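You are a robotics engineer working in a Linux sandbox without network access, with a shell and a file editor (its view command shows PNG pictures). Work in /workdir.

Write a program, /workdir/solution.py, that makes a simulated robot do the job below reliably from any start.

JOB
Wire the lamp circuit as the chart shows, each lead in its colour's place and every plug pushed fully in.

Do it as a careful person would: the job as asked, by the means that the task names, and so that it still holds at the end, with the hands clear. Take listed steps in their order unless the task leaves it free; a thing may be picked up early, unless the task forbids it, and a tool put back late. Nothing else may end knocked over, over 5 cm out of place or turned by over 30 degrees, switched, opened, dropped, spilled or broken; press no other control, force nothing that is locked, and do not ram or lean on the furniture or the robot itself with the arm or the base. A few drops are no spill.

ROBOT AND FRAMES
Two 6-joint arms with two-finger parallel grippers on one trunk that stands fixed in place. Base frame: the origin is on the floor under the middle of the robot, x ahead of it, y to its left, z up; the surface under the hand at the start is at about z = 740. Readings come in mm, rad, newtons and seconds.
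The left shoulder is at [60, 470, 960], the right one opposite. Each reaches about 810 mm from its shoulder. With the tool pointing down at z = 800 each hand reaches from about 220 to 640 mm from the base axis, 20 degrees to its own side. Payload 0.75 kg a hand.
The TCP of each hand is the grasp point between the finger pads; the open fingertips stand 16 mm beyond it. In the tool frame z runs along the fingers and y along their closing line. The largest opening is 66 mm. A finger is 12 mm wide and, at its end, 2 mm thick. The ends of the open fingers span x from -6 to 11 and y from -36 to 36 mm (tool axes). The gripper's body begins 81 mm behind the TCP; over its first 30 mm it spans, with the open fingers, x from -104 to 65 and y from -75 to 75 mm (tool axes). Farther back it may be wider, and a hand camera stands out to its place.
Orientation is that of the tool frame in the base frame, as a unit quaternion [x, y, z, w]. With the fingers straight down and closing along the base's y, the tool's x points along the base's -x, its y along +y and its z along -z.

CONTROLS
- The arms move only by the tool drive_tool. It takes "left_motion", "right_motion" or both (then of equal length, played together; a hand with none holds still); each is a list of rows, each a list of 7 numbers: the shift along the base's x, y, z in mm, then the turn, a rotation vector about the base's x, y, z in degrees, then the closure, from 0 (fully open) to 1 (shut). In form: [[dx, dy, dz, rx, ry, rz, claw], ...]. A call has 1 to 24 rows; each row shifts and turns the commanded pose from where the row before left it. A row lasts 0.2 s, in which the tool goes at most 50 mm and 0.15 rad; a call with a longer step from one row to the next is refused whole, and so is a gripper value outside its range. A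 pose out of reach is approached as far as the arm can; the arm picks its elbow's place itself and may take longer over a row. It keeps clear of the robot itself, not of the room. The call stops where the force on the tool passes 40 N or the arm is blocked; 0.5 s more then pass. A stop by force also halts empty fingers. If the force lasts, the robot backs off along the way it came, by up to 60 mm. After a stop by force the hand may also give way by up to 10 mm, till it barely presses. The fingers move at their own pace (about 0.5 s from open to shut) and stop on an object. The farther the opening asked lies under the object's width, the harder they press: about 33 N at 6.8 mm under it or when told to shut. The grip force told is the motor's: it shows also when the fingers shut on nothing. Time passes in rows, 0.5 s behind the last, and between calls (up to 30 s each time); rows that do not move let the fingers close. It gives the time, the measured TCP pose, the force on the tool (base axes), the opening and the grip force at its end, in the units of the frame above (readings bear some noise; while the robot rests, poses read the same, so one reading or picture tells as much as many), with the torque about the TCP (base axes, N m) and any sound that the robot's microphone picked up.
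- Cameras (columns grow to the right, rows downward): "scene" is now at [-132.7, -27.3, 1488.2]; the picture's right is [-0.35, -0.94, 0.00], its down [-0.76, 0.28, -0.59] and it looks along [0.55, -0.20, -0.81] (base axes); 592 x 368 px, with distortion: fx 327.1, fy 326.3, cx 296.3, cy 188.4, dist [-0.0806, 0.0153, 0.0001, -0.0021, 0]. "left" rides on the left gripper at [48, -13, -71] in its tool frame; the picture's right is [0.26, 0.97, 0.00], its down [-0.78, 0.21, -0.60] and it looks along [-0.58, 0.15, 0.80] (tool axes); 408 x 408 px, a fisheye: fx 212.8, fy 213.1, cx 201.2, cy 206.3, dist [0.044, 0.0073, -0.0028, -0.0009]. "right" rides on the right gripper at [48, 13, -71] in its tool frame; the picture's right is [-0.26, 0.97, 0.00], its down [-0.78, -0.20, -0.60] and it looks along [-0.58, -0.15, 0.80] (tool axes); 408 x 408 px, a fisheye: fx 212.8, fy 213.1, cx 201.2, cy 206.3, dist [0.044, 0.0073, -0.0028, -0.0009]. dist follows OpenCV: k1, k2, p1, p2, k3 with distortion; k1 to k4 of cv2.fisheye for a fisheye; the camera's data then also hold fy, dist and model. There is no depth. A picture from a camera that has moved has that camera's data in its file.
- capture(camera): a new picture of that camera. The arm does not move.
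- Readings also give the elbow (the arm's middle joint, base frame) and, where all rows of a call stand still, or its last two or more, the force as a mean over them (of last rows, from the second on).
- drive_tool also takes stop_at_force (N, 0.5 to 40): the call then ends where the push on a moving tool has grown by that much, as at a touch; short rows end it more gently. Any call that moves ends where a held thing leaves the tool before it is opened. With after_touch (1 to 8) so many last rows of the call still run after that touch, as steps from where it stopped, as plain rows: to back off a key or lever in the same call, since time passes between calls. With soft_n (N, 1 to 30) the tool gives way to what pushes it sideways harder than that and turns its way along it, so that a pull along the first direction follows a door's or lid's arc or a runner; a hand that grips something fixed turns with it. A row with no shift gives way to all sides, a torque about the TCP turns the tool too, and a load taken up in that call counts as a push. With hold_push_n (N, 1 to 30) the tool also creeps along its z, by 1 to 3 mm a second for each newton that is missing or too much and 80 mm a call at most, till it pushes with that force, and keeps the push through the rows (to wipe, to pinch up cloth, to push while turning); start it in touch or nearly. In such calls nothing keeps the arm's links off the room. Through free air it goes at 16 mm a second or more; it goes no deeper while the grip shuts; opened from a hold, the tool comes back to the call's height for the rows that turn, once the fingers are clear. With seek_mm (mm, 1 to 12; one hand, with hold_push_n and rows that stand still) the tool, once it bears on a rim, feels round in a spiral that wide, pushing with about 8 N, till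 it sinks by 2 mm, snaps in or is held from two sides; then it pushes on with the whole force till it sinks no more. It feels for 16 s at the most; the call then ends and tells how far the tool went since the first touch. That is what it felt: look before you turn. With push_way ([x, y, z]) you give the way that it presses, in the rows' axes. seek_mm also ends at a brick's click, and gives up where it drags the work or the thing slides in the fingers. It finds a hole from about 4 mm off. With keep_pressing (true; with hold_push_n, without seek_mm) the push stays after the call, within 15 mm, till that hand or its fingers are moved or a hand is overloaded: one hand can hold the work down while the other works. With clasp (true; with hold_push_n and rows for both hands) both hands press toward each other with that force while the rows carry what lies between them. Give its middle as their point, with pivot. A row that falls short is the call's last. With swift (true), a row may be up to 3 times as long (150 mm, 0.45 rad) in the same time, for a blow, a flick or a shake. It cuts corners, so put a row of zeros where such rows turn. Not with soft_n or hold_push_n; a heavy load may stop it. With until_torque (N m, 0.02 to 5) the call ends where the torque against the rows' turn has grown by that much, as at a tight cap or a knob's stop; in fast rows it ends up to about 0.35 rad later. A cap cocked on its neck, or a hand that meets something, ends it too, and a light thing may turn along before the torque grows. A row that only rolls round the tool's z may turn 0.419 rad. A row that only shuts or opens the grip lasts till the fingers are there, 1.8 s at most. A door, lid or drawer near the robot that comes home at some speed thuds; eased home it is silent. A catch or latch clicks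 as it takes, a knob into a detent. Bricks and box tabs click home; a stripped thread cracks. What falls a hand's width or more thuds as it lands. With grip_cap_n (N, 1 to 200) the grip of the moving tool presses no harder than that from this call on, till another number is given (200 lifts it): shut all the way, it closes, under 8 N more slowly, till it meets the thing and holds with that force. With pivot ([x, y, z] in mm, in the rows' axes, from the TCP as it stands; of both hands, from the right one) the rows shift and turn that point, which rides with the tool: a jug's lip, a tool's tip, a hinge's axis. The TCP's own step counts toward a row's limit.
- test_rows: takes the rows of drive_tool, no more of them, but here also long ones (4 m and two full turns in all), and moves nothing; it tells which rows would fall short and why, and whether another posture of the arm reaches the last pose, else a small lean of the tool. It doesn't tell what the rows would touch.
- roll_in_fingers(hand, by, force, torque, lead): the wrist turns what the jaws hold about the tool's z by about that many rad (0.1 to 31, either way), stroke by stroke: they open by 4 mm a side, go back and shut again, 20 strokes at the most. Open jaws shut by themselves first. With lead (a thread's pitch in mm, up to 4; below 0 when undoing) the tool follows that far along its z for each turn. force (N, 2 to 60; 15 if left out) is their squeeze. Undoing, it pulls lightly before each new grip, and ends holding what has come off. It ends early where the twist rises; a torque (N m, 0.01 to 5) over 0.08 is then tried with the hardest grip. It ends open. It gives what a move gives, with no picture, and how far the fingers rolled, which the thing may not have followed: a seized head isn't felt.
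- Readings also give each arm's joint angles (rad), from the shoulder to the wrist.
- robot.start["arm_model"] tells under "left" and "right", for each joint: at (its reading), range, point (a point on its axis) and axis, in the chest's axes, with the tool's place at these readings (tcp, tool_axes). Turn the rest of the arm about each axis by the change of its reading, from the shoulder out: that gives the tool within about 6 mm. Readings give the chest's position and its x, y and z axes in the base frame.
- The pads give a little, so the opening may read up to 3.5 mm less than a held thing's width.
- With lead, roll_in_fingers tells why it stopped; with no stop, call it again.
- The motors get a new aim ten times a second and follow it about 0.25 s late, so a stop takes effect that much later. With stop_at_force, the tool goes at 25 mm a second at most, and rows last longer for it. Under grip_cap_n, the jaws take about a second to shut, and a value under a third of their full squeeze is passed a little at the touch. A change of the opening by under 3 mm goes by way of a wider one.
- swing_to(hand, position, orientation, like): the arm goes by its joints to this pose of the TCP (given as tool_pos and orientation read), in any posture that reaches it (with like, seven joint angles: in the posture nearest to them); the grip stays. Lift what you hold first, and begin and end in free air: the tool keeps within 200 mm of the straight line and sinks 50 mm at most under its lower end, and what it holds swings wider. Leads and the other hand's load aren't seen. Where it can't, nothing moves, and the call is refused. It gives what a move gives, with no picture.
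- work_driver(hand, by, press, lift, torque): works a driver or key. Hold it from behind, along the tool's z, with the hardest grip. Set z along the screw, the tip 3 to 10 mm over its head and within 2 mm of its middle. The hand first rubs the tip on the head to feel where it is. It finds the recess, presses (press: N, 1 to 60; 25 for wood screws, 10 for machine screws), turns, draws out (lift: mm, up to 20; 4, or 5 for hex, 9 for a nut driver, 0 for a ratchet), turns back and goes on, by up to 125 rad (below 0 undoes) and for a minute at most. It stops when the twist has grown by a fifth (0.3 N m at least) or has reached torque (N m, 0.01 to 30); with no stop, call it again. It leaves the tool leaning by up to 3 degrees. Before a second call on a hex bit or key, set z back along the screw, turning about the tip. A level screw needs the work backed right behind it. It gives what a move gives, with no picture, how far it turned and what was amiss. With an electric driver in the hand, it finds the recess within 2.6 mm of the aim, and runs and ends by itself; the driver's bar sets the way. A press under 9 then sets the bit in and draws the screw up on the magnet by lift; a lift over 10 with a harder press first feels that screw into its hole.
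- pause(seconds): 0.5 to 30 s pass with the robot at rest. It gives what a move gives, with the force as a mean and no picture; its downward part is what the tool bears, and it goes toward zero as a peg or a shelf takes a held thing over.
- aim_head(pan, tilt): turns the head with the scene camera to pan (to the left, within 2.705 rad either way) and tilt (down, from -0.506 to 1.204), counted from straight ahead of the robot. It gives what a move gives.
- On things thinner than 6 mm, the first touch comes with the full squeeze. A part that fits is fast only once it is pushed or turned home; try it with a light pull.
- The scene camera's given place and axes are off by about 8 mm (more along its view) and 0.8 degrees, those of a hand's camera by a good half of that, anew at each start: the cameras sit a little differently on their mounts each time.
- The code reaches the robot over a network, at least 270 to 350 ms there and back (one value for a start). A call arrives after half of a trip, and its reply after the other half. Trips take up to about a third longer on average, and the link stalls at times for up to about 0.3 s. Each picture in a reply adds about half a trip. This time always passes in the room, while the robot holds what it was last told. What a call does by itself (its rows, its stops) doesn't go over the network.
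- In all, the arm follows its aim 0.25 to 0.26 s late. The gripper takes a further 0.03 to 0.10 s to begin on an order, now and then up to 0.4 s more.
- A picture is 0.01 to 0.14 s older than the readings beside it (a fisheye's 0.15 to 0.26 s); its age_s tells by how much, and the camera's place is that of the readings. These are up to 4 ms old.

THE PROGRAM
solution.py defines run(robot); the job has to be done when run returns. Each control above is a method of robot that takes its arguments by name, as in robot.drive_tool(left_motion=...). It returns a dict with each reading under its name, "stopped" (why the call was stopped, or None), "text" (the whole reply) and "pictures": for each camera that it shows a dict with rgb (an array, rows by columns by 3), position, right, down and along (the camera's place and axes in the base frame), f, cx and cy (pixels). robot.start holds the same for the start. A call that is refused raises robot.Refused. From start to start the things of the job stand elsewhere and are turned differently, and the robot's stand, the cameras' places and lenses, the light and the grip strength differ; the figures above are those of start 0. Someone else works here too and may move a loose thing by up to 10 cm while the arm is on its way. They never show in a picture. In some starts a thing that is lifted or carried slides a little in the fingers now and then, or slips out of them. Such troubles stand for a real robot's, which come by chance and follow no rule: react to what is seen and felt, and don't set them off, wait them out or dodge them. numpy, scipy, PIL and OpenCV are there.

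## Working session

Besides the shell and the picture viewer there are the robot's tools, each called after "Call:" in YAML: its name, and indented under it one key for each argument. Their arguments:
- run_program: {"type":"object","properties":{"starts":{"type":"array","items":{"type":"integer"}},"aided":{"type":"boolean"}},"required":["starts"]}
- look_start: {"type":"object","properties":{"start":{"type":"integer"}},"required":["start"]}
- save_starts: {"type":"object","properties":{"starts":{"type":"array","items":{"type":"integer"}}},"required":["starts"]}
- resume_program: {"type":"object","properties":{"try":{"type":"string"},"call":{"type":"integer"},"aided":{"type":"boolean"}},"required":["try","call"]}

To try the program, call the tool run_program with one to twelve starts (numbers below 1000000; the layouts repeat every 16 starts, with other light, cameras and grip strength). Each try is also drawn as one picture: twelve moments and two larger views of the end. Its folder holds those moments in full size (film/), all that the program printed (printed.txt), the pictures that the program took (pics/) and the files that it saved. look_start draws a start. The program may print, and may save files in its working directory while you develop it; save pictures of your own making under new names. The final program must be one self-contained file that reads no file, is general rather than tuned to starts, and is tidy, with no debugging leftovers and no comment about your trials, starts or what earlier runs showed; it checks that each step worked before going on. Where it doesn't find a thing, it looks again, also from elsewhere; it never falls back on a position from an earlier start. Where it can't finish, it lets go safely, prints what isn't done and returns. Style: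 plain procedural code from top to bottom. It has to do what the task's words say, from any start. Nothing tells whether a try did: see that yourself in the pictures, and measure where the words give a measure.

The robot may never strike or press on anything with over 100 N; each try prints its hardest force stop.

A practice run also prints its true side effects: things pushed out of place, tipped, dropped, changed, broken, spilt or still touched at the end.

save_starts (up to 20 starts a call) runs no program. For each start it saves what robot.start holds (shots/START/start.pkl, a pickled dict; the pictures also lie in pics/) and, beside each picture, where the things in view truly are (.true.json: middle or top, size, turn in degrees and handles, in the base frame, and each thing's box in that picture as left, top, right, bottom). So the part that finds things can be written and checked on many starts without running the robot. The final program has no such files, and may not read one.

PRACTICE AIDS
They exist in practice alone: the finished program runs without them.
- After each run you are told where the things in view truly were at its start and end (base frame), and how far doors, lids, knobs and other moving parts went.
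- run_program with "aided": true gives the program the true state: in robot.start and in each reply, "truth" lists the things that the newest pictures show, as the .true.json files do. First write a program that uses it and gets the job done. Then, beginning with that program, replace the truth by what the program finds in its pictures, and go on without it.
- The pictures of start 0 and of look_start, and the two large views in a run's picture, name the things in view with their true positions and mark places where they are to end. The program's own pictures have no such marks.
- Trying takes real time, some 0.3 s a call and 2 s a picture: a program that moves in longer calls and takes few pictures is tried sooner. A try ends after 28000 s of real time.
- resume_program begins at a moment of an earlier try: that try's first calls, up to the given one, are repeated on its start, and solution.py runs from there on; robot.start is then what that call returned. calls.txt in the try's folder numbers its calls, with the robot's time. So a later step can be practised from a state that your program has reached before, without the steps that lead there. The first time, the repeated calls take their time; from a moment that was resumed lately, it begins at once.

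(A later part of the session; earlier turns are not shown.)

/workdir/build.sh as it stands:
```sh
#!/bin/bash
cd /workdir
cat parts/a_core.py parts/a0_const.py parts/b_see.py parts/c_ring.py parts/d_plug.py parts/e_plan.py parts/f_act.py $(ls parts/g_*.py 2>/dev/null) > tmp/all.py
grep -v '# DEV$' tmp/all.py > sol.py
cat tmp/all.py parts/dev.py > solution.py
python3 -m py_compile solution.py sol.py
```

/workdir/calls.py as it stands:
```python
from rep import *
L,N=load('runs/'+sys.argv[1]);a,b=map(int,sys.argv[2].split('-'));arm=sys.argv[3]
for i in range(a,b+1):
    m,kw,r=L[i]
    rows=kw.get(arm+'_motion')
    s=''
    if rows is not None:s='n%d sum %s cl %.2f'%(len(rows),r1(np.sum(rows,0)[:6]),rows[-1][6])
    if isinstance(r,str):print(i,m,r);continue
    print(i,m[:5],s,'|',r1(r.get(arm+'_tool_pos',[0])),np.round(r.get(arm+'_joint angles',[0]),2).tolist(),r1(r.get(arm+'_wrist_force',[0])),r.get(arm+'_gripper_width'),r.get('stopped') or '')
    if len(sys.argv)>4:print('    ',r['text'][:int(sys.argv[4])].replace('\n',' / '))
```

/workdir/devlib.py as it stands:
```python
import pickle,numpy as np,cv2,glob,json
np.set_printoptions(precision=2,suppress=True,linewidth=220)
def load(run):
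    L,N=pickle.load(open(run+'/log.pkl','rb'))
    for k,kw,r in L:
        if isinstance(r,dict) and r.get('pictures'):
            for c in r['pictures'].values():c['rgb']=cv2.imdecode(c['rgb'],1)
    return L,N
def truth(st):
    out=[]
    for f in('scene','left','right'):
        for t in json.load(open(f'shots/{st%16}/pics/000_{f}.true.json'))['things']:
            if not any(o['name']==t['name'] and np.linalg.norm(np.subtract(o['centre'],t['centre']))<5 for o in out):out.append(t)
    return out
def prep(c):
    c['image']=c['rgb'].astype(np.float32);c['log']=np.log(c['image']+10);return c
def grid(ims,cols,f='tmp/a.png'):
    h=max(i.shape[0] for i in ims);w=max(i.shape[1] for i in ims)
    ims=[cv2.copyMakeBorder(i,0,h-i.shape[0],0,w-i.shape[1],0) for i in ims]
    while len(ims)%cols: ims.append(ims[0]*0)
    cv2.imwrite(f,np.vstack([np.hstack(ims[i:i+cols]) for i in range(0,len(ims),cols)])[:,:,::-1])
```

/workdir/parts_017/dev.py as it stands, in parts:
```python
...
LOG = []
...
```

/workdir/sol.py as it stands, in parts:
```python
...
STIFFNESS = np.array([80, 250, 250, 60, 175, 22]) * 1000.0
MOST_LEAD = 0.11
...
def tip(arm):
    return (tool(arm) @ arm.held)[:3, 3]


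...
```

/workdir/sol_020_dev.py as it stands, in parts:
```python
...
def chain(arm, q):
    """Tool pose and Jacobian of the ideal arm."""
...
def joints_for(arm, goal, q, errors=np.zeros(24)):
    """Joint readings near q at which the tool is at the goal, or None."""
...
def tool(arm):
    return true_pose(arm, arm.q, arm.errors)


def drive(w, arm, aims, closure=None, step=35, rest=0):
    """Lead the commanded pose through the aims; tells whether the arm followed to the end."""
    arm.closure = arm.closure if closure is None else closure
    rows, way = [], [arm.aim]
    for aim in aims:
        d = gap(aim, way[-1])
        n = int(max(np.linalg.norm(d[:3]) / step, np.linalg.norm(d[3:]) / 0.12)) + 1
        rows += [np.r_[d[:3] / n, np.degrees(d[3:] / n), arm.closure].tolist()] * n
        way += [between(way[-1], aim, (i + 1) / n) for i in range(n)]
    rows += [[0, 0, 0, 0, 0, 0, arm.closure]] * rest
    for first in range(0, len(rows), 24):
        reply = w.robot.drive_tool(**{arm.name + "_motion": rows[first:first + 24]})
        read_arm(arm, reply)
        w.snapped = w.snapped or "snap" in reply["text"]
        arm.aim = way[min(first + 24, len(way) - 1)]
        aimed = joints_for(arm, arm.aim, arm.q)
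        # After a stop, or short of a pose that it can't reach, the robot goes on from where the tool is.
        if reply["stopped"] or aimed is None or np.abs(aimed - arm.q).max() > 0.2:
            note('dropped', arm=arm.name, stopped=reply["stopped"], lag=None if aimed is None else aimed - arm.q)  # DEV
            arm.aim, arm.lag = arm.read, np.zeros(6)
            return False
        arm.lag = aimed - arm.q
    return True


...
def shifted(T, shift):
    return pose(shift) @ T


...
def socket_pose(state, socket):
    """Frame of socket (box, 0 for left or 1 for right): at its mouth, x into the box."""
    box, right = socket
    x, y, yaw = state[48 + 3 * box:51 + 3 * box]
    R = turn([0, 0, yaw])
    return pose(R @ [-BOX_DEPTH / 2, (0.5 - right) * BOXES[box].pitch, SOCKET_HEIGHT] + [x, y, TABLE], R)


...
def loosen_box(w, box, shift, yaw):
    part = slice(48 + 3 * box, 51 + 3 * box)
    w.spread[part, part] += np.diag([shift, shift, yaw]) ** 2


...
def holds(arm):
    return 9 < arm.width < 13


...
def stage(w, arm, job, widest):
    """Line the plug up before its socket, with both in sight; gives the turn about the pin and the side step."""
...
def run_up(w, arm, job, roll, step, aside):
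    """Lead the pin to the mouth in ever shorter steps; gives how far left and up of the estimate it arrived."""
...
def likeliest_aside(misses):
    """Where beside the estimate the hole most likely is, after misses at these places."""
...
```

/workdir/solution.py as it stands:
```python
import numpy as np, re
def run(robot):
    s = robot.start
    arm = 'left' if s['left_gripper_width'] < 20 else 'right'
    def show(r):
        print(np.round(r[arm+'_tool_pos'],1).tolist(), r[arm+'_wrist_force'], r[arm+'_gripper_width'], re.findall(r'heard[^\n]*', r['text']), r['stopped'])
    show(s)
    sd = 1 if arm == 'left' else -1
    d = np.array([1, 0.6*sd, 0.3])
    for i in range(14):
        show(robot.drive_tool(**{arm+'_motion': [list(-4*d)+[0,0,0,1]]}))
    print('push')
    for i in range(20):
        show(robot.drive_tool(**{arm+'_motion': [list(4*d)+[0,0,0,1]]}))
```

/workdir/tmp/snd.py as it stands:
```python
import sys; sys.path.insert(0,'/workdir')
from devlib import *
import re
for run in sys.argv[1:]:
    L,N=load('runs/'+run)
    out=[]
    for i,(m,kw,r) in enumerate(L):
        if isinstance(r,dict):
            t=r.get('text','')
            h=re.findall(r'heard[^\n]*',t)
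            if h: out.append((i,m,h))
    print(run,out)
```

Call:
resume_program:
  try: "020_start142"
  call: 65

```text
start 142: the program ran to its end; ended at 152 s after 34 calls; force stops 0; side effects: red test lead a is still touched; picture: runs/021_start142/film.png
truly, at the start (base frame, mm): red test lead middle [318.0, 22.0, 745.0]; red banana plug middle [325.0, 124.0, 746.0], turned -54.0 degrees; red banana plug middle [429.0, 22.0, 746.0], turned -45.0 degrees; yellow test lead middle [323.0, 97.0, 742.0]; yellow banana plug middle [436.0, 221.0, 746.0], turned -91.0 degrees; yellow banana plug middle [430.0, -33.0, 746.0], turned -91.0 degrees; blue test lead middle [312.0, -244.0, 743.0]; blue banana plug middle [382.0, -162.0, 746.0], turned -85.0 degrees; blue banana plug middle [396.0, -321.0, 746.0], turned -85.0 degrees; black test lead middle [250.0, -161.0, 742.0]; black banana plug middle [400.0, -84.0, 746.0], turned -112.0 degrees; black banana plug middle [306.0, -320.0, 746.0], turned -112.0 degrees; switch box middle [550.0, 147.0, 780.0], turned -90.0 degrees; battery supply middle [550.0, 5.0, 795.0], turned -90.0 degrees; ammeter middle [546.0, -147.0, 802.0], turned -88.0 degrees; lamp box middle [550.0, -292.0, 800.0], turned -90.0 degrees
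truly, at the end (base frame, mm): red test lead middle [376.0, 54.0, 748.0]; red banana plug middle [462.0, 119.0, 776.0], turned -94.0 degrees; red banana plug middle [439.0, 14.0, 746.0], turned -57.0 degrees; yellow test lead middle [323.0, 97.0, 742.0]; yellow banana plug middle [436.0, 221.0, 746.0], turned -91.0 degrees; yellow banana plug middle [430.0, -33.0, 746.0], turned -90.0 degrees; blue test lead middle [312.0, -244.0, 743.0]; blue banana plug middle [382.0, -162.0, 746.0], turned -85.0 degrees; blue banana plug middle [396.0, -321.0, 746.0], turned -85.0 degrees; black test lead middle [250.0, -161.0, 742.0]; black banana plug middle [400.0, -84.0, 746.0], turned -112.0 degrees; black banana plug middle [306.0, -320.0, 746.0], turned -112.0 degrees; switch box middle [551.0, 147.0, 780.0], turned -90.0 degrees; battery supply middle [550.0, 5.0, 795.0], turned -90.0 degrees; ammeter middle [546.0, -147.0, 802.0], turned -88.0 degrees; lamp box middle [550.0, -292.0, 800.0], turned -90.0 degrees
[465.4, 112.7, 792.7] [-5.9, 4.5, -0.3] 11.1 [] None
[465.4, 112.6, 792.7] [-0.3, -0.9, -1.4] 11.1 [] None
[465.3, 112.2, 792.8] [1.2, -0.4, -0.8] 11.1 [] None
[465.2, 111.7, 792.3] [3.3, -0.3, 2.2] 11.1 [] None
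[465.0, 111.3, 792.1] [3.7, -1.7, 2.8] 11.1 [] None
[464.9, 110.9, 792.4] [5.8, -2.5, 2.2] 11.1 [] None
[464.6, 110.6, 792.3] [9.2, -3.0, 2.3] 11.1 [] None
[464.1, 110.2, 792.1] [11.1, -3.4, 0.9] 11.1 [] None
[463.8, 109.9, 792.1] [11.7, -1.9, -0.2] 11.1 [] None
[463.7, 109.8, 791.9] [12.9, -1.9, 2.7] 11.1 [] None
[463.4, 109.5, 791.7] [14.8, -3.6, 1.3] 11.1 [] None
[462.6, 108.8, 791.7] [15.9, -2.6, 2.3] 11.1 [] None
[461.8, 108.6, 791.3] [15.2, -0.8, 1.8] 11.1 [] None
[460.7, 108.1, 791.2] [15.7, 0.2, 0.4] 11.1 [] None
[418.3, 78.1, 784.8] [1.4, -2.5, 2.0] 11.1 [] None
push
[419.6, 79.8, 784.3] [-0.6, 0.7, 0.2] 11.1 [] None
[423.5, 83.8, 784.2] [-1.2, 2.1, 0.2] 11.1 [] None
[426.2, 87.4, 783.7] [-2.3, 2.3, -0.6] 11.1 [] None
[429.3, 90.7, 783.7] [-3.1, 3.4, 0.2] 11.1 [] None
[432.5, 93.3, 784.0] [-4.7, 3.8, 0.1] 11.1 [] None
[436.9, 95.6, 785.6] [-4.6, 3.9, 0.2] 11.1 [] None
[441.6, 97.1, 787.9] [-5.0, 4.1, -0.5] 11.1 [] None
[445.9, 99.5, 789.1] [-5.1, 4.6, -0.7] 11.1 [] None
[449.2, 103.0, 789.1] [-4.4, 4.0, 0.6] 11.1 [] None
[452.9, 104.1, 790.8] [-4.7, 4.9, 0.8] 11.1 [] None
[454.9, 105.8, 791.3] [-5.8, 5.7, 0.3] 11.1 [] None
[455.1, 105.5, 792.2] [-8.6, 6.9, 0.8] 11.1 [] None
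[455.3, 105.8, 792.3] [-9.0, 6.1, 0.2] 11.1 [] None
[455.6, 106.4, 792.6] [-12.4, 6.5, 0.7] 11.1 [] None
[456.5, 106.4, 793.0] [-16.0, 7.7, 1.2] 11.1 [] None
[456.7, 106.7, 793.1] [-17.4, 8.4, 2.0] 11.1 [] None
[456.6, 106.8, 792.9] [-20.3, 9.9, 3.4] 11.1 [] None
[456.9, 107.0, 792.8] [-21.2, 10.5, 3.1] 11.1 [] None
[457.5, 107.1, 792.4] [-23.7, 10.6, 1.8] 11.1 [] None
[458.2, 107.6, 791.5] [-25.0, 10.4, 0.9] 11.2 [] None
```

```bash
cd /workdir && cat > parts/g_exp.py <<'E'

import time, re
def push_slow(w, arm, socket, limit, inc, nap, rests):
    frame, free, rest = socket_pose(w.state, socket), arm.lag.copy(), arm.force
    start, axis, felt = tool(arm), frame[:3, 0], 0.0
    depth = (tip(arm) - frame[:3, 3]) @ axis
    went_in, w.snapped = False, False
    seq = []
    for _ in range(30):
        moved = tool(arm)[:3, 3] - start[:3, 3]
        q = joints_for(arm, shifted(start, 0.7 * moved + axis * (0.3 * moved @ axis + (4 if depth < 11 else 1))), arm.q, arm.errors)
        force = axis * min(felt + (inc if went_in or depth > 7 else 0.5), limit)
        wrench = np.r_[force, np.cross(start[:3, :3] @ arm.held[:3, 3], force)]
        lead = q - arm.q + chain(arm, q)[1].T @ wrench / STIFFNESS
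        share = min(1, MOST_LEAD / np.abs(lead + free).max())
        done = drive(w, arm, [chain(arm, arm.q + free + share * lead)[0]], step=6, rest=rests)
        gained = (tip(arm) - frame[:3, 3]) @ axis - depth
        depth, felt = depth + gained, max(0, (rest - arm.force) @ axis)
        went_in = went_in or depth > 11 or w.snapped
        seq.append('%.1f/%.0f%s' % (depth, felt, '*' * w.snapped))
        stuck = (felt > limit or share < 1) and gained < 1.5 if went_in else felt > 7.5
        if w.snapped or stuck or not (done and holds(arm)):
            break
        if went_in: time.sleep(nap)
    drive(w, arm, [chain(arm, arm.q + free)[0]], step=12)
    for box in range(4):
        loosen_box(w, box, *((5, 0.05) if box == socket[0] and went_in else (0.5, 0.004)))
    print('push', ' '.join(seq[-5:]), end=' ')
    return went_in


def pull_out(w, arm, socket):
    frame, free, rest = socket_pose(w.state, socket), np.clip(arm.lag, -0.03, 0.03), arm.force
    start, axis, q0 = tool(arm), frame[:3, 0], arm.q.copy()
    n0 = len(LOG); seq = []
    for pull in range(8, 34, 3):
        force = -axis * pull
        wrench = np.r_[force, np.cross(start[:3, :3] @ arm.held[:3, 3], force)]
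        lead = chain(arm, q0)[1].T @ wrench / STIFFNESS
        drive(w, arm, [chain(arm, q0 + free + lead)[0]], step=6, rest=2)
        back = (start[:3, 3] - tool(arm)[:3, 3]) @ axis
        seq.append('%.1f/%.0f' % (back, arm.force @ axis))
        if back > 18: break
    print('| pull', ' '.join(seq[-4:]), np.round(tool(arm)[:3, 3] - start[:3, 3]).tolist(), [h for l in LOG[n0:] for h in re.findall(r'heard[^\n]*', l[2]['text'])])


def insert(w, arm, job):
    misses, w.sighted = [], set()
    for cycle in range(14):
        way, aside = stage(w, arm, job, 12), likeliest_aside(misses)
        arrived = None if way is None else run_up(w, arm, job, *way, aside)
        if arrived is None:
            print('lost'); return
        went_in = np.linalg.norm(arrived - aside) < 2.5 and push_slow(w, arm, job.socket, 20, 1.5, 3, 0)
        if went_in:
            misses = []
            pull_out(w, arm, job.socket)
        else:
            print('miss')
            misses.append(arrived)
            drive(w, arm, [shifted(arm.aim, -socket_pose(w.state, job.socket)[:3, 0] * 30)])
    raise RuntimeError('enough')
E
./build.sh
```

```text
(no output)
```

Call:
run_program:
  starts: [142,130]

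```text
start 142: the program ran to its end; ended at 1529 s after 1009 calls; force stops 0; side effects: yellow test lead a is still touched; picture: runs/022_start142/film.png
truly, at the start (base frame, mm): red test lead middle [318.0, 22.0, 745.0]; red banana plug middle [325.0, 124.0, 746.0], turned -54.0 degrees; red banana plug middle [429.0, 22.0, 746.0], turned -45.0 degrees; yellow test lead middle [323.0, 97.0, 742.0]; yellow banana plug middle [436.0, 221.0, 746.0], turned -91.0 degrees; yellow banana plug middle [430.0, -33.0, 746.0], turned -91.0 degrees; blue test lead middle [312.0, -244.0, 743.0]; blue banana plug middle [382.0, -162.0, 746.0], turned -85.0 degrees; blue banana plug middle [396.0, -321.0, 746.0], turned -85.0 degrees; black test lead middle [250.0, -161.0, 742.0]; black banana plug middle [400.0, -84.0, 746.0], turned -112.0 degrees; black banana plug middle [306.0, -320.0, 746.0], turned -112.0 degrees; switch box middle [550.0, 147.0, 780.0], turned -90.0 degrees; battery supply middle [550.0, 5.0, 795.0], turned -90.0 degrees; ammeter middle [546.0, -147.0, 802.0], turned -88.0 degrees; lamp box middle [550.0, -292.0, 800.0], turned -90.0 degrees
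truly, at the end (base frame, mm): red test lead middle [325.0, 43.0, 743.0]; red banana plug middle [326.0, 168.0, 746.0], turned -39.0 degrees; red banana plug middle [437.0, 9.0, 746.0], turned -62.0 degrees; yellow test lead middle [316.0, 74.0, 751.0]; yellow banana plug middle [434.0, 172.0, 776.0], turned -87.0 degrees; yellow banana plug middle [430.0, -33.0, 746.0], turned -86.0 degrees; blue test lead middle [331.0, -230.0, 743.0]; blue banana plug middle [405.0, -126.0, 746.0], turned -66.0 degrees; blue banana plug middle [400.0, -322.0, 746.0], turned -92.0 degrees; black test lead middle [243.0, -159.0, 742.0]; black banana plug middle [382.0, -78.0, 746.0], turned -114.0 degrees; black banana plug middle [306.0, -320.0, 746.0], turned -112.0 degrees; switch box middle [551.0, 148.0, 780.0], turned -90.0 degrees; battery supply middle [550.0, 5.0, 795.0], turned -90.0 degrees; ammeter middle [537.0, -146.0, 802.0], turned -79.0 degrees; lamp box middle [550.0, -292.0, 800.0], turned -90.0 degrees
push 16.8/5 17.2/4 17.7/8 18.4/9 19.5/10* | pull 1.0/6 3.0/12 6.2/8 39.6/-1 [-39.0, -26.0, -11.0] ['heard: pop']
miss
push 15.7/16 16.6/17 17.4/15 18.2/13 19.1/13* | pull 0.7/10 2.9/9 13.1/7 46.9/0 [-47.0, -30.0, -14.0] ['heard: pop']
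lost
push 14.7/4 15.9/7 17.3/5 19.0/8 21.3/6* | pull 3.0/16 4.4/19 6.0/-5 98.4/-5 [-99.0, 55.0, -18.0] ['heard: pop']
push 5.4/2 6.4/6 7.0/11 miss
lost
push 13.9/4 15.2/7 16.2/10 20.1/7 22.1/8* | pull 1.8/13 2.5/16 3.2/20 5.7/19 [-6.0, 1.0, -1.0] []
miss
miss
miss
push 24.6/4 25.2/4 26.4/2 27.1/3 27.6/2 | pull 0.5/0 0.9/4 3.1/1 19.1/1 [-21.0, 15.0, -8.0] []
push 4.2/2 5.2/5 5.7/9 miss
push 27.7/9 32.1/9 37.0/9 38.0/19 38.6/22 | pull 0.4/9 1.8/10 2.2/12 34.1/1 [-37.0, 21.0, -16.0] []
lost
push 9.8/3 14.6/6 15.9/8 17.1/9 20.4/9* | pull 1.2/12 2.4/13 4.9/17 28.7/0 [-29.0, 9.0, -16.0] ['heard: pop']
push 4.7/1 5.0/4 5.3/8 miss
push 4.7/2 5.3/7 5.5/10 miss
push 5.2/1 5.4/8 miss
push 5.0/0 5.0/5 5.3/7 5.7/12 miss
push 4.5/3 4.8/8 miss
push 4.3/1 4.7/4 4.9/6 5.0/11 miss
push 3.9/3 4.2/6 4.2/9 miss
push 4.5/3 4.7/7 5.3/11 miss
push 4.6/2 4.6/5 4.7/7 4.7/9 miss
push 4.6/4 5.3/5 5.5/11 miss
push 4.8/2 5.6/8 miss
push 5.4/1 5.8/5 5.9/8 miss
lost
push 18.7/4 18.8/6 18.8/7 19.3/4 19.9/2* | pull 1.5/10 2.7/14 10.0/7 43.3/-1 [-43.0, -27.0, -14.0] ['heard: pop']
push 9.5/7 12.6/13 12.7/18 12.8/19 12.9/21 | pull 4.8/5 18.4/1 [-18.0, -8.0, -7.0] []
push 4.0/1 5.7/2 5.7/8 miss
push 4.0/2 4.7/6 4.6/14 miss
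push 3.2/2 4.8/6 4.8/11 miss
push 4.5/1 4.3/7 4.6/3 4.4/7 4.5/12 miss
push 4.7/1 4.7/6 4.8/13 miss
push 4.4/2 4.7/8 miss
push 3.3/2 4.6/8 miss
push 3.8/2 4.9/3 4.8/9 miss
push 3.4/0 4.0/1 4.2/7 4.2/11 miss
push 3.7/2 3.5/8 miss
push 4.0/2 4.1/7 4.1/9 miss
miss
Traceback (most recent call last):
  File "solution.py", line 1514, in run
    try: _run(_Rec(robot))
         ~~~~^^^^^^^^^^^^^
  File "solution.py", line 1416, in run
    wire_up(w)
    ~~~~~~~^^^
  File "solution.py", line 1406, in wire_up
    next_plug(w, scene)
    ~~~~~~~~~^^^^^^^^^^
  File "solution.py", line 1376, in next_plug
    work_on(w, scene, jobs[first], w.tries[jobs[first].socket] % 3 == 0)
    ~~~~~~~^^^^^^^^^^^^^^^^^^^^^^^^^^^^^^^^^^^^^^^^^^^^^^^^^^^^^^^^^^^^^
  File "solution.py", line 1349, in work_on
    insert(w, arm, job)
    ~~~~~~^^^^^^^^^^^^^
  File "solution.py", line 1489, in insert
    raise RuntimeError('enough')
RuntimeError: enough

cpu 156

start 130: the program ran to its end; ended at 4533 s after 1992 calls; force stops 2, the hardest at 40 N; side effects: blue test lead b is still touched; picture: runs/022_start130/film.png
truly, at the start (base frame, mm): red test lead middle [399.0, 180.0, 743.0]; red banana plug middle [482.0, 253.0, 746.0], turned -94.0 degrees; red banana plug middle [469.0, 94.0, 746.0], turned -94.0 degrees; yellow test lead middle [360.0, 173.0, 742.0]; yellow banana plug middle [457.0, 311.0, 746.0], turned -84.0 degrees; yellow banana plug middle [484.0, 58.0, 746.0], turned -84.0 degrees; blue test lead middle [379.0, -108.0, 743.0]; blue banana plug middle [476.0, -54.0, 746.0], turned -107.0 degrees; blue banana plug middle [429.0, -207.0, 746.0], turned -107.0 degrees; black test lead middle [334.0, -122.0, 742.0]; black banana plug middle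 [443.0, 6.0, 746.0], turned -89.0 degrees; black banana plug middle [447.0, -248.0, 746.0], turned -89.0 degrees; switch box middle [591.0, 254.0, 780.0], turned -87.0 degrees; battery supply middle [600.0, 105.0, 795.0], turned -90.0 degrees; ammeter middle [600.0, -50.0, 802.0], turned -90.0 degrees; lamp box middle [592.0, -190.0, 800.0], turned -91.0 degrees
truly, at the end (base frame, mm): red test lead middle [361.0, 196.0, 744.0]; red banana plug middle [444.0, 266.0, 746.0], turned -93.0 degrees; red banana plug middle [434.0, 140.0, 746.0], turned -73.0 degrees; yellow test lead middle [368.0, 181.0, 749.0]; yellow banana plug middle [469.0, 307.0, 781.0], turned -97.0 degrees; yellow banana plug middle [484.0, 56.0, 746.0], turned -87.0 degrees; blue test lead middle [343.0, -119.0, 756.0]; blue banana plug middle [392.0, -40.0, 746.0], turned -85.0 degrees; blue banana plug middle [448.0, -169.0, 770.0], turned -81.0 degrees; black test lead middle [361.0, -101.0, 749.0]; black banana plug middle [441.0, 7.0, 746.0], turned -93.0 degrees; black banana plug middle [510.0, -210.0, 782.0], turned -110.0 degrees; lamp box middle [586.0, -215.0, 800.0], turned -110.0 degrees; ammeter middle [591.0, -39.0, 802.0], turned -99.0 degrees; battery supply middle [600.0, 105.0, 795.0], turned -90.0 degrees; switch box middle [546.0, 274.0, 780.0], turned -98.0 degrees
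-37.0, 38.0, -5.0] []
push 4.4/1 7.8/0 9.2/7 10.6/10 miss
lost
push 22.5/6 22.8/5 23.2/3 23.4/6 23.6/7 | pull 2.7/13 5.6/12 6.4/16 10.1/12 [-10.0, -4.0, -3.0] []
lost
push 9.2/5 13.9/8 15.2/12 17.6/10 18.9/10* | pull 0.8/15 1.3/16 7.5/12 8.0/11 [-8.0, 4.0, -1.0] []
miss
lost
lost
push 42.5/2 43.1/6 43.3/7 44.7/9 47.5/6 | pull 4.8/13 8.7/13 12.6/12 17.3/12 [-17.0, 1.0, -11.0] []
lost
push 15.2/0 15.2/0 15.2/0 15.2/0 15.3/0 | pull 1.8/8 4.5/3 7.9/9 38.7/0 [-39.0, -26.0, -14.0] []
push 17.7/0 17.7/0 17.7/0 17.8/0 17.8/0 | pull 0.5/10 0.7/12 5.0/10 52.2/-0 [-52.0, -37.0, -18.0] []
lost
push 17.0/0 17.0/0 17.1/0 17.1/0 17.1/1 | pull 1.9/11 3.5/5 4.8/6 56.0/-1 [-62.0, -31.0, -27.0] []
lost
push 22.3/0 22.8/0 23.3/1 23.7/0 24.0/0 | pull 0.4/8 0.7/12 0.8/10 1.1/13 [-1.0, -1.0, 0.0] []
miss
miss
miss
push 53.7/8 54.9/9 57.1/10 59.9/9 61.5/10 | pull 1.1/9 1.7/10 3.8/10 36.8/-0 [-40.0, 30.0, -20.0] []
push 71.6/9 73.1/10 73.8/14 74.1/16 74.3/22 | pull 7.2/0 10.7/2 15.6/2 19.9/2 [-22.0, 15.0, -12.0] []
push 34.6/8 34.8/10 35.8/15 36.5/19 37.0/23 | pull 4.3/-1 4.8/2 14.7/2 18.0/1 [-20.0, 13.0, -11.0] []
push 49.5/16 65.0/10 66.9/16 68.4/20 69.6/22 | pull 7.1/0 11.0/2 15.9/1 19.9/1 [-22.0, 14.0, -12.0] []
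push 46.5/5 47.4/9 48.1/13 48.8/20 49.3/21 | pull 1.4/-0 1.4/3 6.5/5 20.8/2 [-23.0, 18.0, -11.0] []
push 35.7/6 40.3/7 41.5/15 42.2/19 42.9/26 | pull 2.6/1 3.3/5 6.8/4 27.3/1 [-30.0, 23.0, -14.0] []
push 36.7/16 55.1/3 63.1/3 64.7/14 66.1/22 | pull 0.6/-2 0.6/2 2.8/1 19.2/1 [-21.0, 18.0, -12.0] []
push 65.0/6 66.5/13 68.1/18 69.5/19 71.0/22 | pull 8.6/-2 12.0/1 16.8/-0 20.1/2 [-22.0, 16.0, -11.0] []
push 69.4/12 69.9/15 70.5/16 71.4/19 71.9/21 | pull 7.7/2 12.2/0 17.4/2 21.1/0 [-23.0, 16.0, -12.0] []
push 41.1/18 41.3/19 41.9/19 42.4/17 42.5/21 | pull 2.4/-3 3.6/1 3.8/4 22.5/1 [-25.0, 18.0, -12.0] []
Traceback (most recent call last):
  File "solution.py", line 1514, in run
    try: _run(_Rec(robot))
         ~~~~^^^^^^^^^^^^^
  File "solution.py", line 1416, in run
    wire_up(w)
    ~~~~~~~^^^
  File "solution.py", line 1406, in wire_up
    next_plug(w, scene)
    ~~~~~~~~~^^^^^^^^^^
  File "solution.py", line 1376, in next_plug
    work_on(w, scene, jobs[first], w.tries[jobs[first].socket] % 3 == 0)
    ~~~~~~~^^^^^^^^^^^^^^^^^^^^^^^^^^^^^^^^^^^^^^^^^^^^^^^^^^^^^^^^^^^^^
  File "solution.py", line 1349, in work_on
    insert(w, arm, job)
    ~~~~~~^^^^^^^^^^^^^
  File "solution.py", line 1489, in insert
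    raise RuntimeError('enough')
RuntimeError: enough

cpu 250
```

```bash
cd /workdir && rm parts/g_exp.py && ./build.sh && grep -v "^miss\|^lost" runs/022_start130/printed.txt | grep pull | cut -c1-170 | head -50; python3 tmp/snd.py 022_start130 022_start142 | sed 's/drive_tool//g; s/heard: //g'
```

```text
push 16.8/7 17.5/8 18.6/8 20.0/7 21.0/4* | pull 6.2/8 8.2/9 13.2/6 44.1/1 [-42.0, -32.0, -17.0] ['heard: pop']
push 17.8/0 17.9/0 17.9/0 17.9/0 17.9/0 | pull 0.6/6 3.0/8 5.9/8 36.6/0 [-34.0, -33.0, -11.0] []
push 14.7/6 15.5/8 16.8/5 17.8/5 19.4/7* | pull 1.7/12 3.1/17 9.0/10 68.9/1 [-69.0, -49.0, -23.0] ['heard: pop']
push 14.8/4 15.7/5 16.3/8 17.7/10 21.4/8* | pull 2.7/12 3.6/18 8.6/13 69.8/0 [-70.0, 45.0, -24.0] ['heard: pop']
push 15.5/0 15.5/0 15.5/0 15.5/0 15.5/0 | pull 0.5/14 2.4/8 7.1/3 55.4/1 [-56.0, 37.0, -18.0] []
push 20.3/10 21.8/9 23.7/11 26.0/11 28.2/12* | pull 1.2/10 2.2/13 4.4/12 9.7/10 [-10.0, 1.0, -3.0] []
push 18.1/9 19.4/8 20.7/10 22.1/6 23.7/9* | pull 1.3/7 2.7/13 3.3/11 4.2/15 [-4.0, 1.0, -2.0] []
push 24.8/2 25.2/4 25.2/0 25.2/1 25.2/0 | pull 0.6/9 5.9/6 10.0/7 51.3/1 [-51.0, 44.0, -17.0] []
push 14.3/3 15.6/6 17.0/9 19.6/5 20.2/8* | pull 1.3/9 3.5/8 4.9/13 47.5/-0 [-44.0, -37.0, -18.0] ['heard: pop']
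push 21.7/3 21.8/1 21.8/1 21.8/2 21.8/3 | pull 1.4/7 6.2/8 11.5/6 34.5/1 [-32.0, -24.0, -13.0] ['heard: pop']
push 15.6/5 16.1/5 17.1/7 17.4/11 20.3/9* | pull 1.5/11 2.0/13 3.0/2 12.7/1 [-13.0, 1.0, -1.0] ['heard: pop']
push 17.1/1 17.9/3 17.9/7 18.2/8 21.2/1* | pull 3.0/6 3.5/12 7.2/3 84.4/-5 [-85.0, 61.0, -21.0] ['heard: pop']
push 17.0/7 17.6/4 17.9/9 19.5/10 21.9/7* | pull 0.3/14 0.7/8 1.9/4 6.3/5 [-6.0, 1.0, -1.0] []
push 20.0/5 20.3/14 20.5/10 20.7/16 20.7/23 | pull 2.1/5 2.0/9 3.3/13 54.8/1 [-55.0, 44.0, -14.0] []
push 17.2/7 17.9/10 18.3/8 19.7/4 20.8/3* | pull 1.3/15 5.0/9 7.0/10 55.4/1 [-56.0, 48.0, -18.0] ['heard: pop']
push 17.0/13 17.7/12 17.9/11 18.1/18 18.0/23 | pull 0.4/9 0.6/11 0.9/14 2.7/13 [-3.0, 0.0, 0.0] []
push 15.1/0 15.0/0 15.1/0 14.9/0 14.9/0 | pull 0.4/3 0.5/10 1.6/11 37.2/1 [-37.0, 38.0, -5.0] []
push 22.5/6 22.8/5 23.2/3 23.4/6 23.6/7 | pull 2.7/13 5.6/12 6.4/16 10.1/12 [-10.0, -4.0, -3.0] []
push 9.2/5 13.9/8 15.2/12 17.6/10 18.9/10* | pull 0.8/15 1.3/16 7.5/12 8.0/11 [-8.0, 4.0, -1.0] []
push 42.5/2 43.1/6 43.3/7 44.7/9 47.5/6 | pull 4.8/13 8.7/13 12.6/12 17.3/12 [-17.0, 1.0, -11.0] []
push 15.2/0 15.2/0 15.2/0 15.2/0 15.3/0 | pull 1.8/8 4.5/3 7.9/9 38.7/0 [-39.0, -26.0, -14.0] []
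push 17.7/0 17.7/0 17.7/0 17.8/0 17.8/0 | pull 0.5/10 0.7/12 5.0/10 52.2/-0 [-52.0, -37.0, -18.0] []
push 17.0/0 17.0/0 17.1/0 17.1/0 17.1/1 | pull 1.9/11 3.5/5 4.8/6 56.0/-1 [-62.0, -31.0, -27.0] []
push 22.3/0 22.8/0 23.3/1 23.7/0 24.0/0 | pull 0.4/8 0.7/12 0.8/10 1.1/13 [-1.0, -1.0, 0.0] []
push 53.7/8 54.9/9 57.1/10 59.9/9 61.5/10 | pull 1.1/9 1.7/10 3.8/10 36.8/-0 [-40.0, 30.0, -20.0] []
push 71.6/9 73.1/10 73.8/14 74.1/16 74.3/22 | pull 7.2/0 10.7/2 15.6/2 19.9/2 [-22.0, 15.0, -12.0] []
push 34.6/8 34.8/10 35.8/15 36.5/19 37.0/23 | pull 4.3/-1 4.8/2 14.7/2 18.0/1 [-20.0, 13.0, -11.0] []
push 49.5/16 65.0/10 66.9/16 68.4/20 69.6/22 | pull 7.1/0 11.0/2 15.9/1 19.9/1 [-22.0, 14.0, -12.0] []
push 46.5/5 47.4/9 48.1/13 48.8/20 49.3/21 | pull 1.4/-0 1.4/3 6.5/5 20.8/2 [-23.0, 18.0, -11.0] []
push 35.7/6 40.3/7 41.5/15 42.2/19 42.9/26 | pull 2.6/1 3.3/5 6.8/4 27.3/1 [-30.0, 23.0, -14.0] []
push 36.7/16 55.1/3 63.1/3 64.7/14 66.1/22 | pull 0.6/-2 0.6/2 2.8/1 19.2/1 [-21.0, 18.0, -12.0] []
push 65.0/6 66.5/13 68.1/18 69.5/19 71.0/22 | pull 8.6/-2 12.0/1 16.8/-0 20.1/2 [-22.0, 16.0, -11.0] []
push 69.4/12 69.9/15 70.5/16 71.4/19 71.9/21 | pull 7.7/2 12.2/0 17.4/2 21.1/0 [-23.0, 16.0, -12.0] []
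push 41.1/18 41.3/19 41.9/19 42.4/17 42.5/21 | pull 2.4/-3 3.6/1 3.8/4 22.5/1 [-25.0, 18.0, -12.0] []
022_start130 [(72, '', ['snap']), (80, '', ['pop']), (175, '', ['snap']), (185, '', ['pop']), (225, '', ['snap']), (233, '', ['pop']), (325, '', ['snap']), (336, '', ['pop']), (362, '', ['snap']), (373, '', ['pop']), (468, '', ['snap']), (477, '', ['pop']), (523, '', ['snap']), (529, '', ['pop']), (592, '', ['snap']), (602, '', ['pop']), (625, '', ['snap']), (635, '', ['pop']), (658, '', ['snap']), (669, '', ['pop']), (744, '', ['snap']), (754, '', ['pop']), (1093, '', ['snap']), (1232, '', ['snap']), (1242, '', ['pop'])]
022_start142 [(71, '', ['snap']), (77, '', ['pop']), (121, '', ['snap']), (126, '', ['pop']), (168, '', ['snap']), (177, '', ['pop']), (235, '', ['snap']), (265, '', ['pop']), (450, '', ['snap']), (460, '', ['pop']), (734, '', ['snap']), (741, '', ['pop'])]
```

View /workdir/runs/020_start142/film.png

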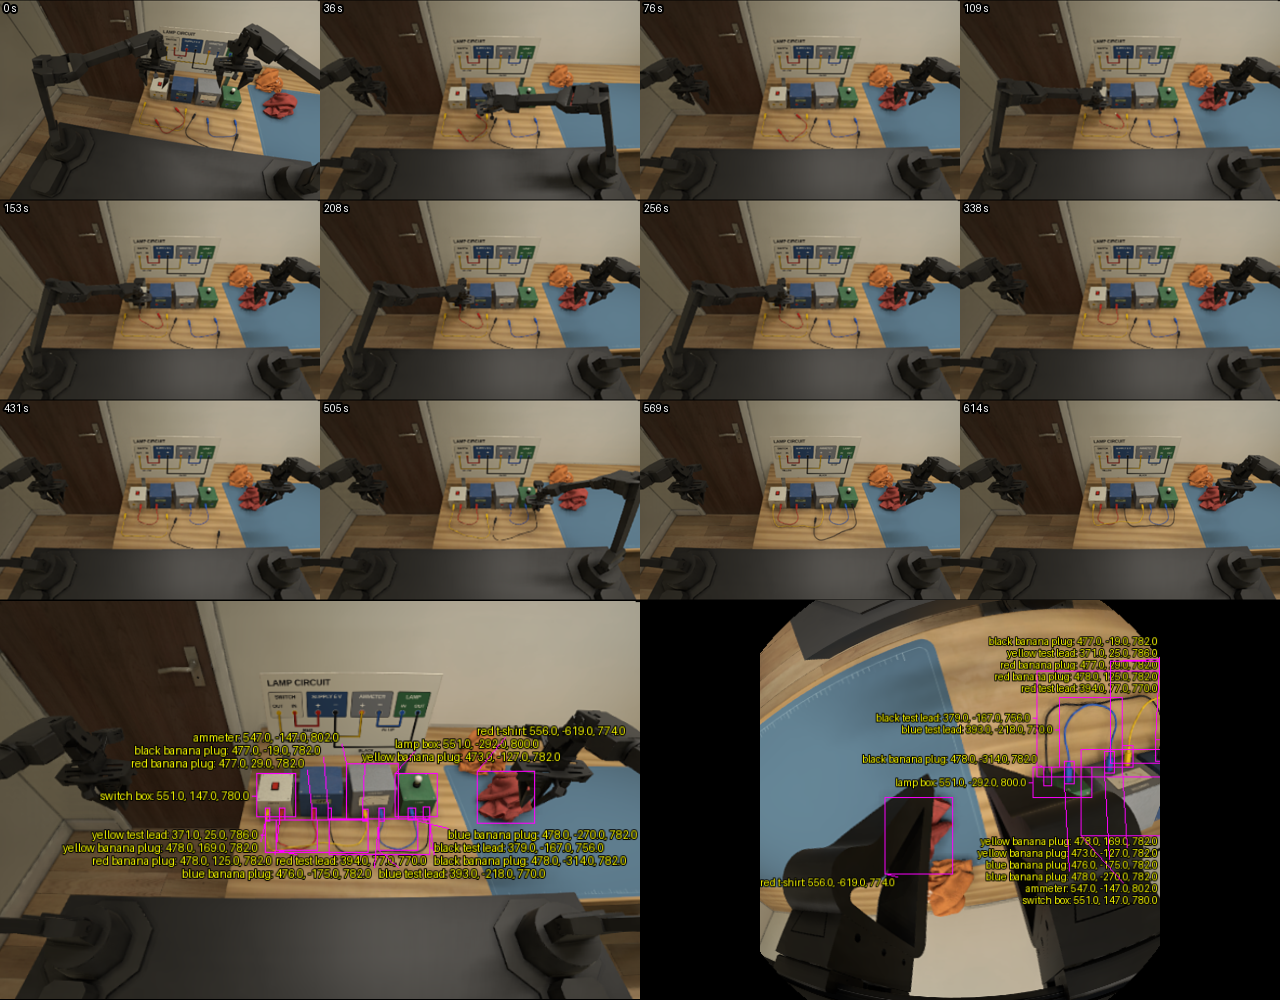

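```bash
cd /workdir && ls runs/020_start142/film; ls shots | head -3; ls shots/0/* | head; cat $(ls shots/0/pics/*scene*true.json | head -1) | head -c 1500; python3 calls.py 022_start130 516-530 left | cut -c1-200
```

```text
00_0s.png
01_36s.png
02_76s.png
03_109s.png
04_153s.png
05_208s.png
06_256s.png
07_338s.png
08_431s.png
09_505s.png
10_569s.png
11_614s.png
0
1
10
shots/0/start.pkl

shots/0/pics:
000_left.json
000_left.png
000_left.true.json
000_right.json
000_right.png
000_right.true.json
000_scene.json
{"time_s": 0.0, "things": [{"name": "red test lead", "centre": [275.0, 137.0, 743.0], "corners": [[257.0, 70.0, 742.0], [310.0, 51.0, 746.0], [336.0, 209.0, 746.0], [278.0, 208.0, 742.0]], "top_z": 746.0, "box": [139, 234, 205, 269]}, {"name": "red banana plug", "centre": [364.0, 204.0, 746.0], "size": [12.0, 12.0, 59.0], "yaw": -99.0, "tilt": 90, "foot_top_z": [740.0, 752.0], "box": [137, 225, 144, 245]}, {"name": "red banana plug", "centre": [338.0, 46.0, 746.0], "size": [12.0, 12.0, 59.0], "yaw": -99.0, "tilt": 90, "foot_top_z": [740.0, 752.0], "box": [201, 215, 206, 235]}, {"name": "yellow test lead", "centre": [247.0, 108.0, 742.0], "corners": [[223.0, 227.0, 742.0], [230.0, -8.0, 742.0], [332.0, -17.0, 746.0], [327.0, 237.0, 746.0]], "top_z": 746.0, "box": [128, 219, 237, 291]}, {"name": "yellow banana plug", "centre": [356.0, 237.0, 746.0], "size": [12.0, 12.0, 59.0], "yaw": -89.0, "tilt": 90, "foot_top_z": [740.0, 752.0], "box": [124, 232, 131, 252]}, {"name": "yellow banana plug", "centre": [360.0, -17.0, 746.0], "size": [12.0, 12.0, 59.0], "yaw": -89.0, "tilt": 90, "foot_top_z": [740.0, 752.0], "box": [222, 202, 229, 220]}, {"name": "blue test lead", "centre": [277.0, -165.0, 743.0], "corners": [[249.0, -229.0, 742.0], [299.0, -256.0, 746.0], [346.0, -103.0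, 746.0], [289.0, -96.0, 742.0]], "top_z": 746.0, "box": [257, 203, 319, 229]}, {"name": "blue banana plug", "centre": [374.0, -111.0, 746.0], "size": [12.0, 12.0, 59.0], "yaw": -107.0, "tilt": 90, "foot_top_z": [516 drive n1 sum [3.1, 3.1, 1.1, 0.0, -0.3, 0.3] cl 1.00 | [518.1, 227.5, 793.1] [0.49, 0.74, 0.0, 1.34, -0.01, 1.0, 0.62] [-4.5, -2.1, 3.1] 10.7 
517 drive n2 sum [-7.7, -8.0, -3.4, -0.0, 0.9, -0.8] cl 1.00 | [518.4, 227.7, 793.0] [0.49, 0.74, 0.0, 1.34, -0.01, 1.0, 0.62] [-9.2, 3.4, 2.8] 10.7 
518 drive n1 sum [3.1, 3.0, 1.1, 0.0, -0.3, 0.3] cl 1.00 | [518.4, 227.7, 793.0] [0.49, 0.74, 0.0, 1.34, -0.02, 1.0, 0.62] [-10.4, 1.5, 1.2] 10.7 
519 drive n1 sum [2.2, 2.2, 0.9, 0.0, -0.2, 0.2] cl 1.00 | [518.5, 227.6, 793.0] [0.49, 0.74, 0.0, 1.34, -0.01, 1.0, 0.62] [-7.9, 1.3, 3.3] 10.7 
520 drive n1 sum [-3.9, -4.0, -1.7, -0.0, 0.4, -0.4] cl 1.00 | [518.5, 227.7, 792.9] [0.49, 0.74, 0.0, 1.34, -0.01, 1.0, 0.62] [-7.9, 1.2, 4.2] 10.7 
521 drive n1 sum [0.0, 0.1, -0.1, 0.0, -0.0, 0.0] cl 1.00 | [518.5, 227.7, 792.9] [0.49, 0.74, 0.0, 1.34, -0.01, 1.0, 0.62] [-8.9, 2.4, 4.1] 10.7 
522 drive n1 sum [1.4, 1.4, 0.6, 0.0, -0.2, 0.1] cl 1.00 | [518.5, 227.7, 792.9] [0.49, 0.74, 0.0, 1.34, -0.01, 1.01, 0.62] [-10.3, 2.0, 2.1] 10.7 
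523 drive n1 sum [-6.0, -4.5, -2.5, -0.0, 1.3, -0.6] cl 1.00 | [518.8, 227.7, 792.9] [0.49, 0.75, 0.0, 1.34, -0.01, 1.01, 0.62] [-9.0, 3.3, 1.4] 10.7 
524 drive n6 sum [-14.1, -11.8, -6.0, 0.1, 1.6, -1.2] cl 1.00 | [518.7, 227.9, 793.1] [0.49, 0.75, 0.0, 1.34, -0.01, 1.01, 0.61] [0.7, 3.0, 4.2] 10.7 
525 drive n4 sum [-5.0, -4.4, -1.9, 0.0, 0.5, -0.5] cl 1.00 | [518.6, 227.9, 793.1] [0.49, 0.75, 0.0, 1.34, -0.01, 1.01, 0.61] [3.6, 4.0, 4.3] 10.7 
526 drive n4 sum [-5.1, -4.4, -1.9, 0.0, 0.5, -0.5] cl 1.00 | [518.4, 227.9, 793.1] [0.49, 0.75, 0.0, 1.34, -0.01, 1.01, 0.61] [5.7, 4.0, 4.7] 10.7 
527 drive n4 sum [-5.1, -4.3, -1.9, 0.0, 0.5, -0.5] cl 1.00 | [517.4, 227.7, 793.1] [0.49, 0.75, 0.0, 1.34, -0.01, 1.01, 0.61] [6.9, 5.3, 6.9] 10.7 
528 drive n4 sum [-5.2, -4.2, -1.8, 0.0, 0.5, -0.5] cl 1.00 | [512.6, 226.9, 791.3] [0.49, 0.74, 0.0, 1.35, -0.0, 1.02, 0.61] [7.2, 5.7, 7.5] 10.8 
529 drive n4 sum [-5.2, -4.1, -1.8, 0.0, 0.5, -0.5] cl 1.00 | [507.3, 225.7, 789.8] [0.5, 0.74, 0.0, 1.35, -0.0, 1.03, 0.62] [5.5, 5.8, 9.5] 10.8 
530 drive n4 sum [-5.3, -4.0, -1.8, 0.0, 0.5, -0.5] cl 1.00 | [486.4, 203.0, 780.6] [0.55, 0.76, 0.0, 1.37, 0.02, 1.03, 0.62] [0.8, -1.4, 1.6] 10.9 
```

```bash
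cd /workdir && cat pics_of.py; cat > tmp/an40.py <<'E'
import sys; sys.path.insert(0,'/workdir')
from devlib import *
import numpy as np, cv2
ims=[]
for spec in sys.argv[1:]:
    run,i=spec.split(':');L,N=load('runs/'+run);r=L[int(i)][2]
    c=list(r['pictures'].values())[0]
    im=c['rgb'] if c['rgb'].ndim==3 else cv2.imdecode(c['rgb'],1)
    im=cv2.resize(im[110:290,120:300],None,fx=2.4,fy=2.4,interpolation=cv2.INTER_CUBIC)
    im=(255*(im/255.)**0.6).astype(np.uint8)[...,::-1].copy()
    cv2.putText(im,spec[4:],(5,18),0,0.6,(0,255,0),1);ims.append(im)
while len(ims)%3: ims.append(ims[0]*0)
cv2.imwrite('tmp/a.png',np.vstack([np.hstack(ims[i:i+3]) for i in range(0,len(ims),3)]))
E
python3 tmp/an40.py 020_start142:67 020_start142:98 020_start142:157 020_start132:237 020_start132:254 020_start131:234 020_start131:264 020_start134:235 019_start113:199
```

```text
from devlib import *
import sys
# usage: pics_of.py cols run:a-b run:a-b ...
ims=[];cache={}
for spec in sys.argv[2:]:
    run,rng=spec.split(':');a,b=map(int,(rng.split('-')*2)[:2])
    if run not in cache:cache[run]=load('runs/'+run)[0]
    L=cache[run]
    for i in range(a,min(b+1,len(L))):
        m,kw,r=L[i]
        if m=='capture':
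            im=r['pictures'][kw['camera']]['rgb']
            im=im[::-1,::-1] if kw['camera']!='scene' else cv2.resize(im[90:294,170:410],(408,347),interpolation=cv2.INTER_CUBIC)
            im=np.ascontiguousarray(im);cv2.putText(im,run[4:]+' '+str(i),(3,14),0,0.5,(255,255,255),1);ims.append(im)
grid(ims,int(sys.argv[1]))
```

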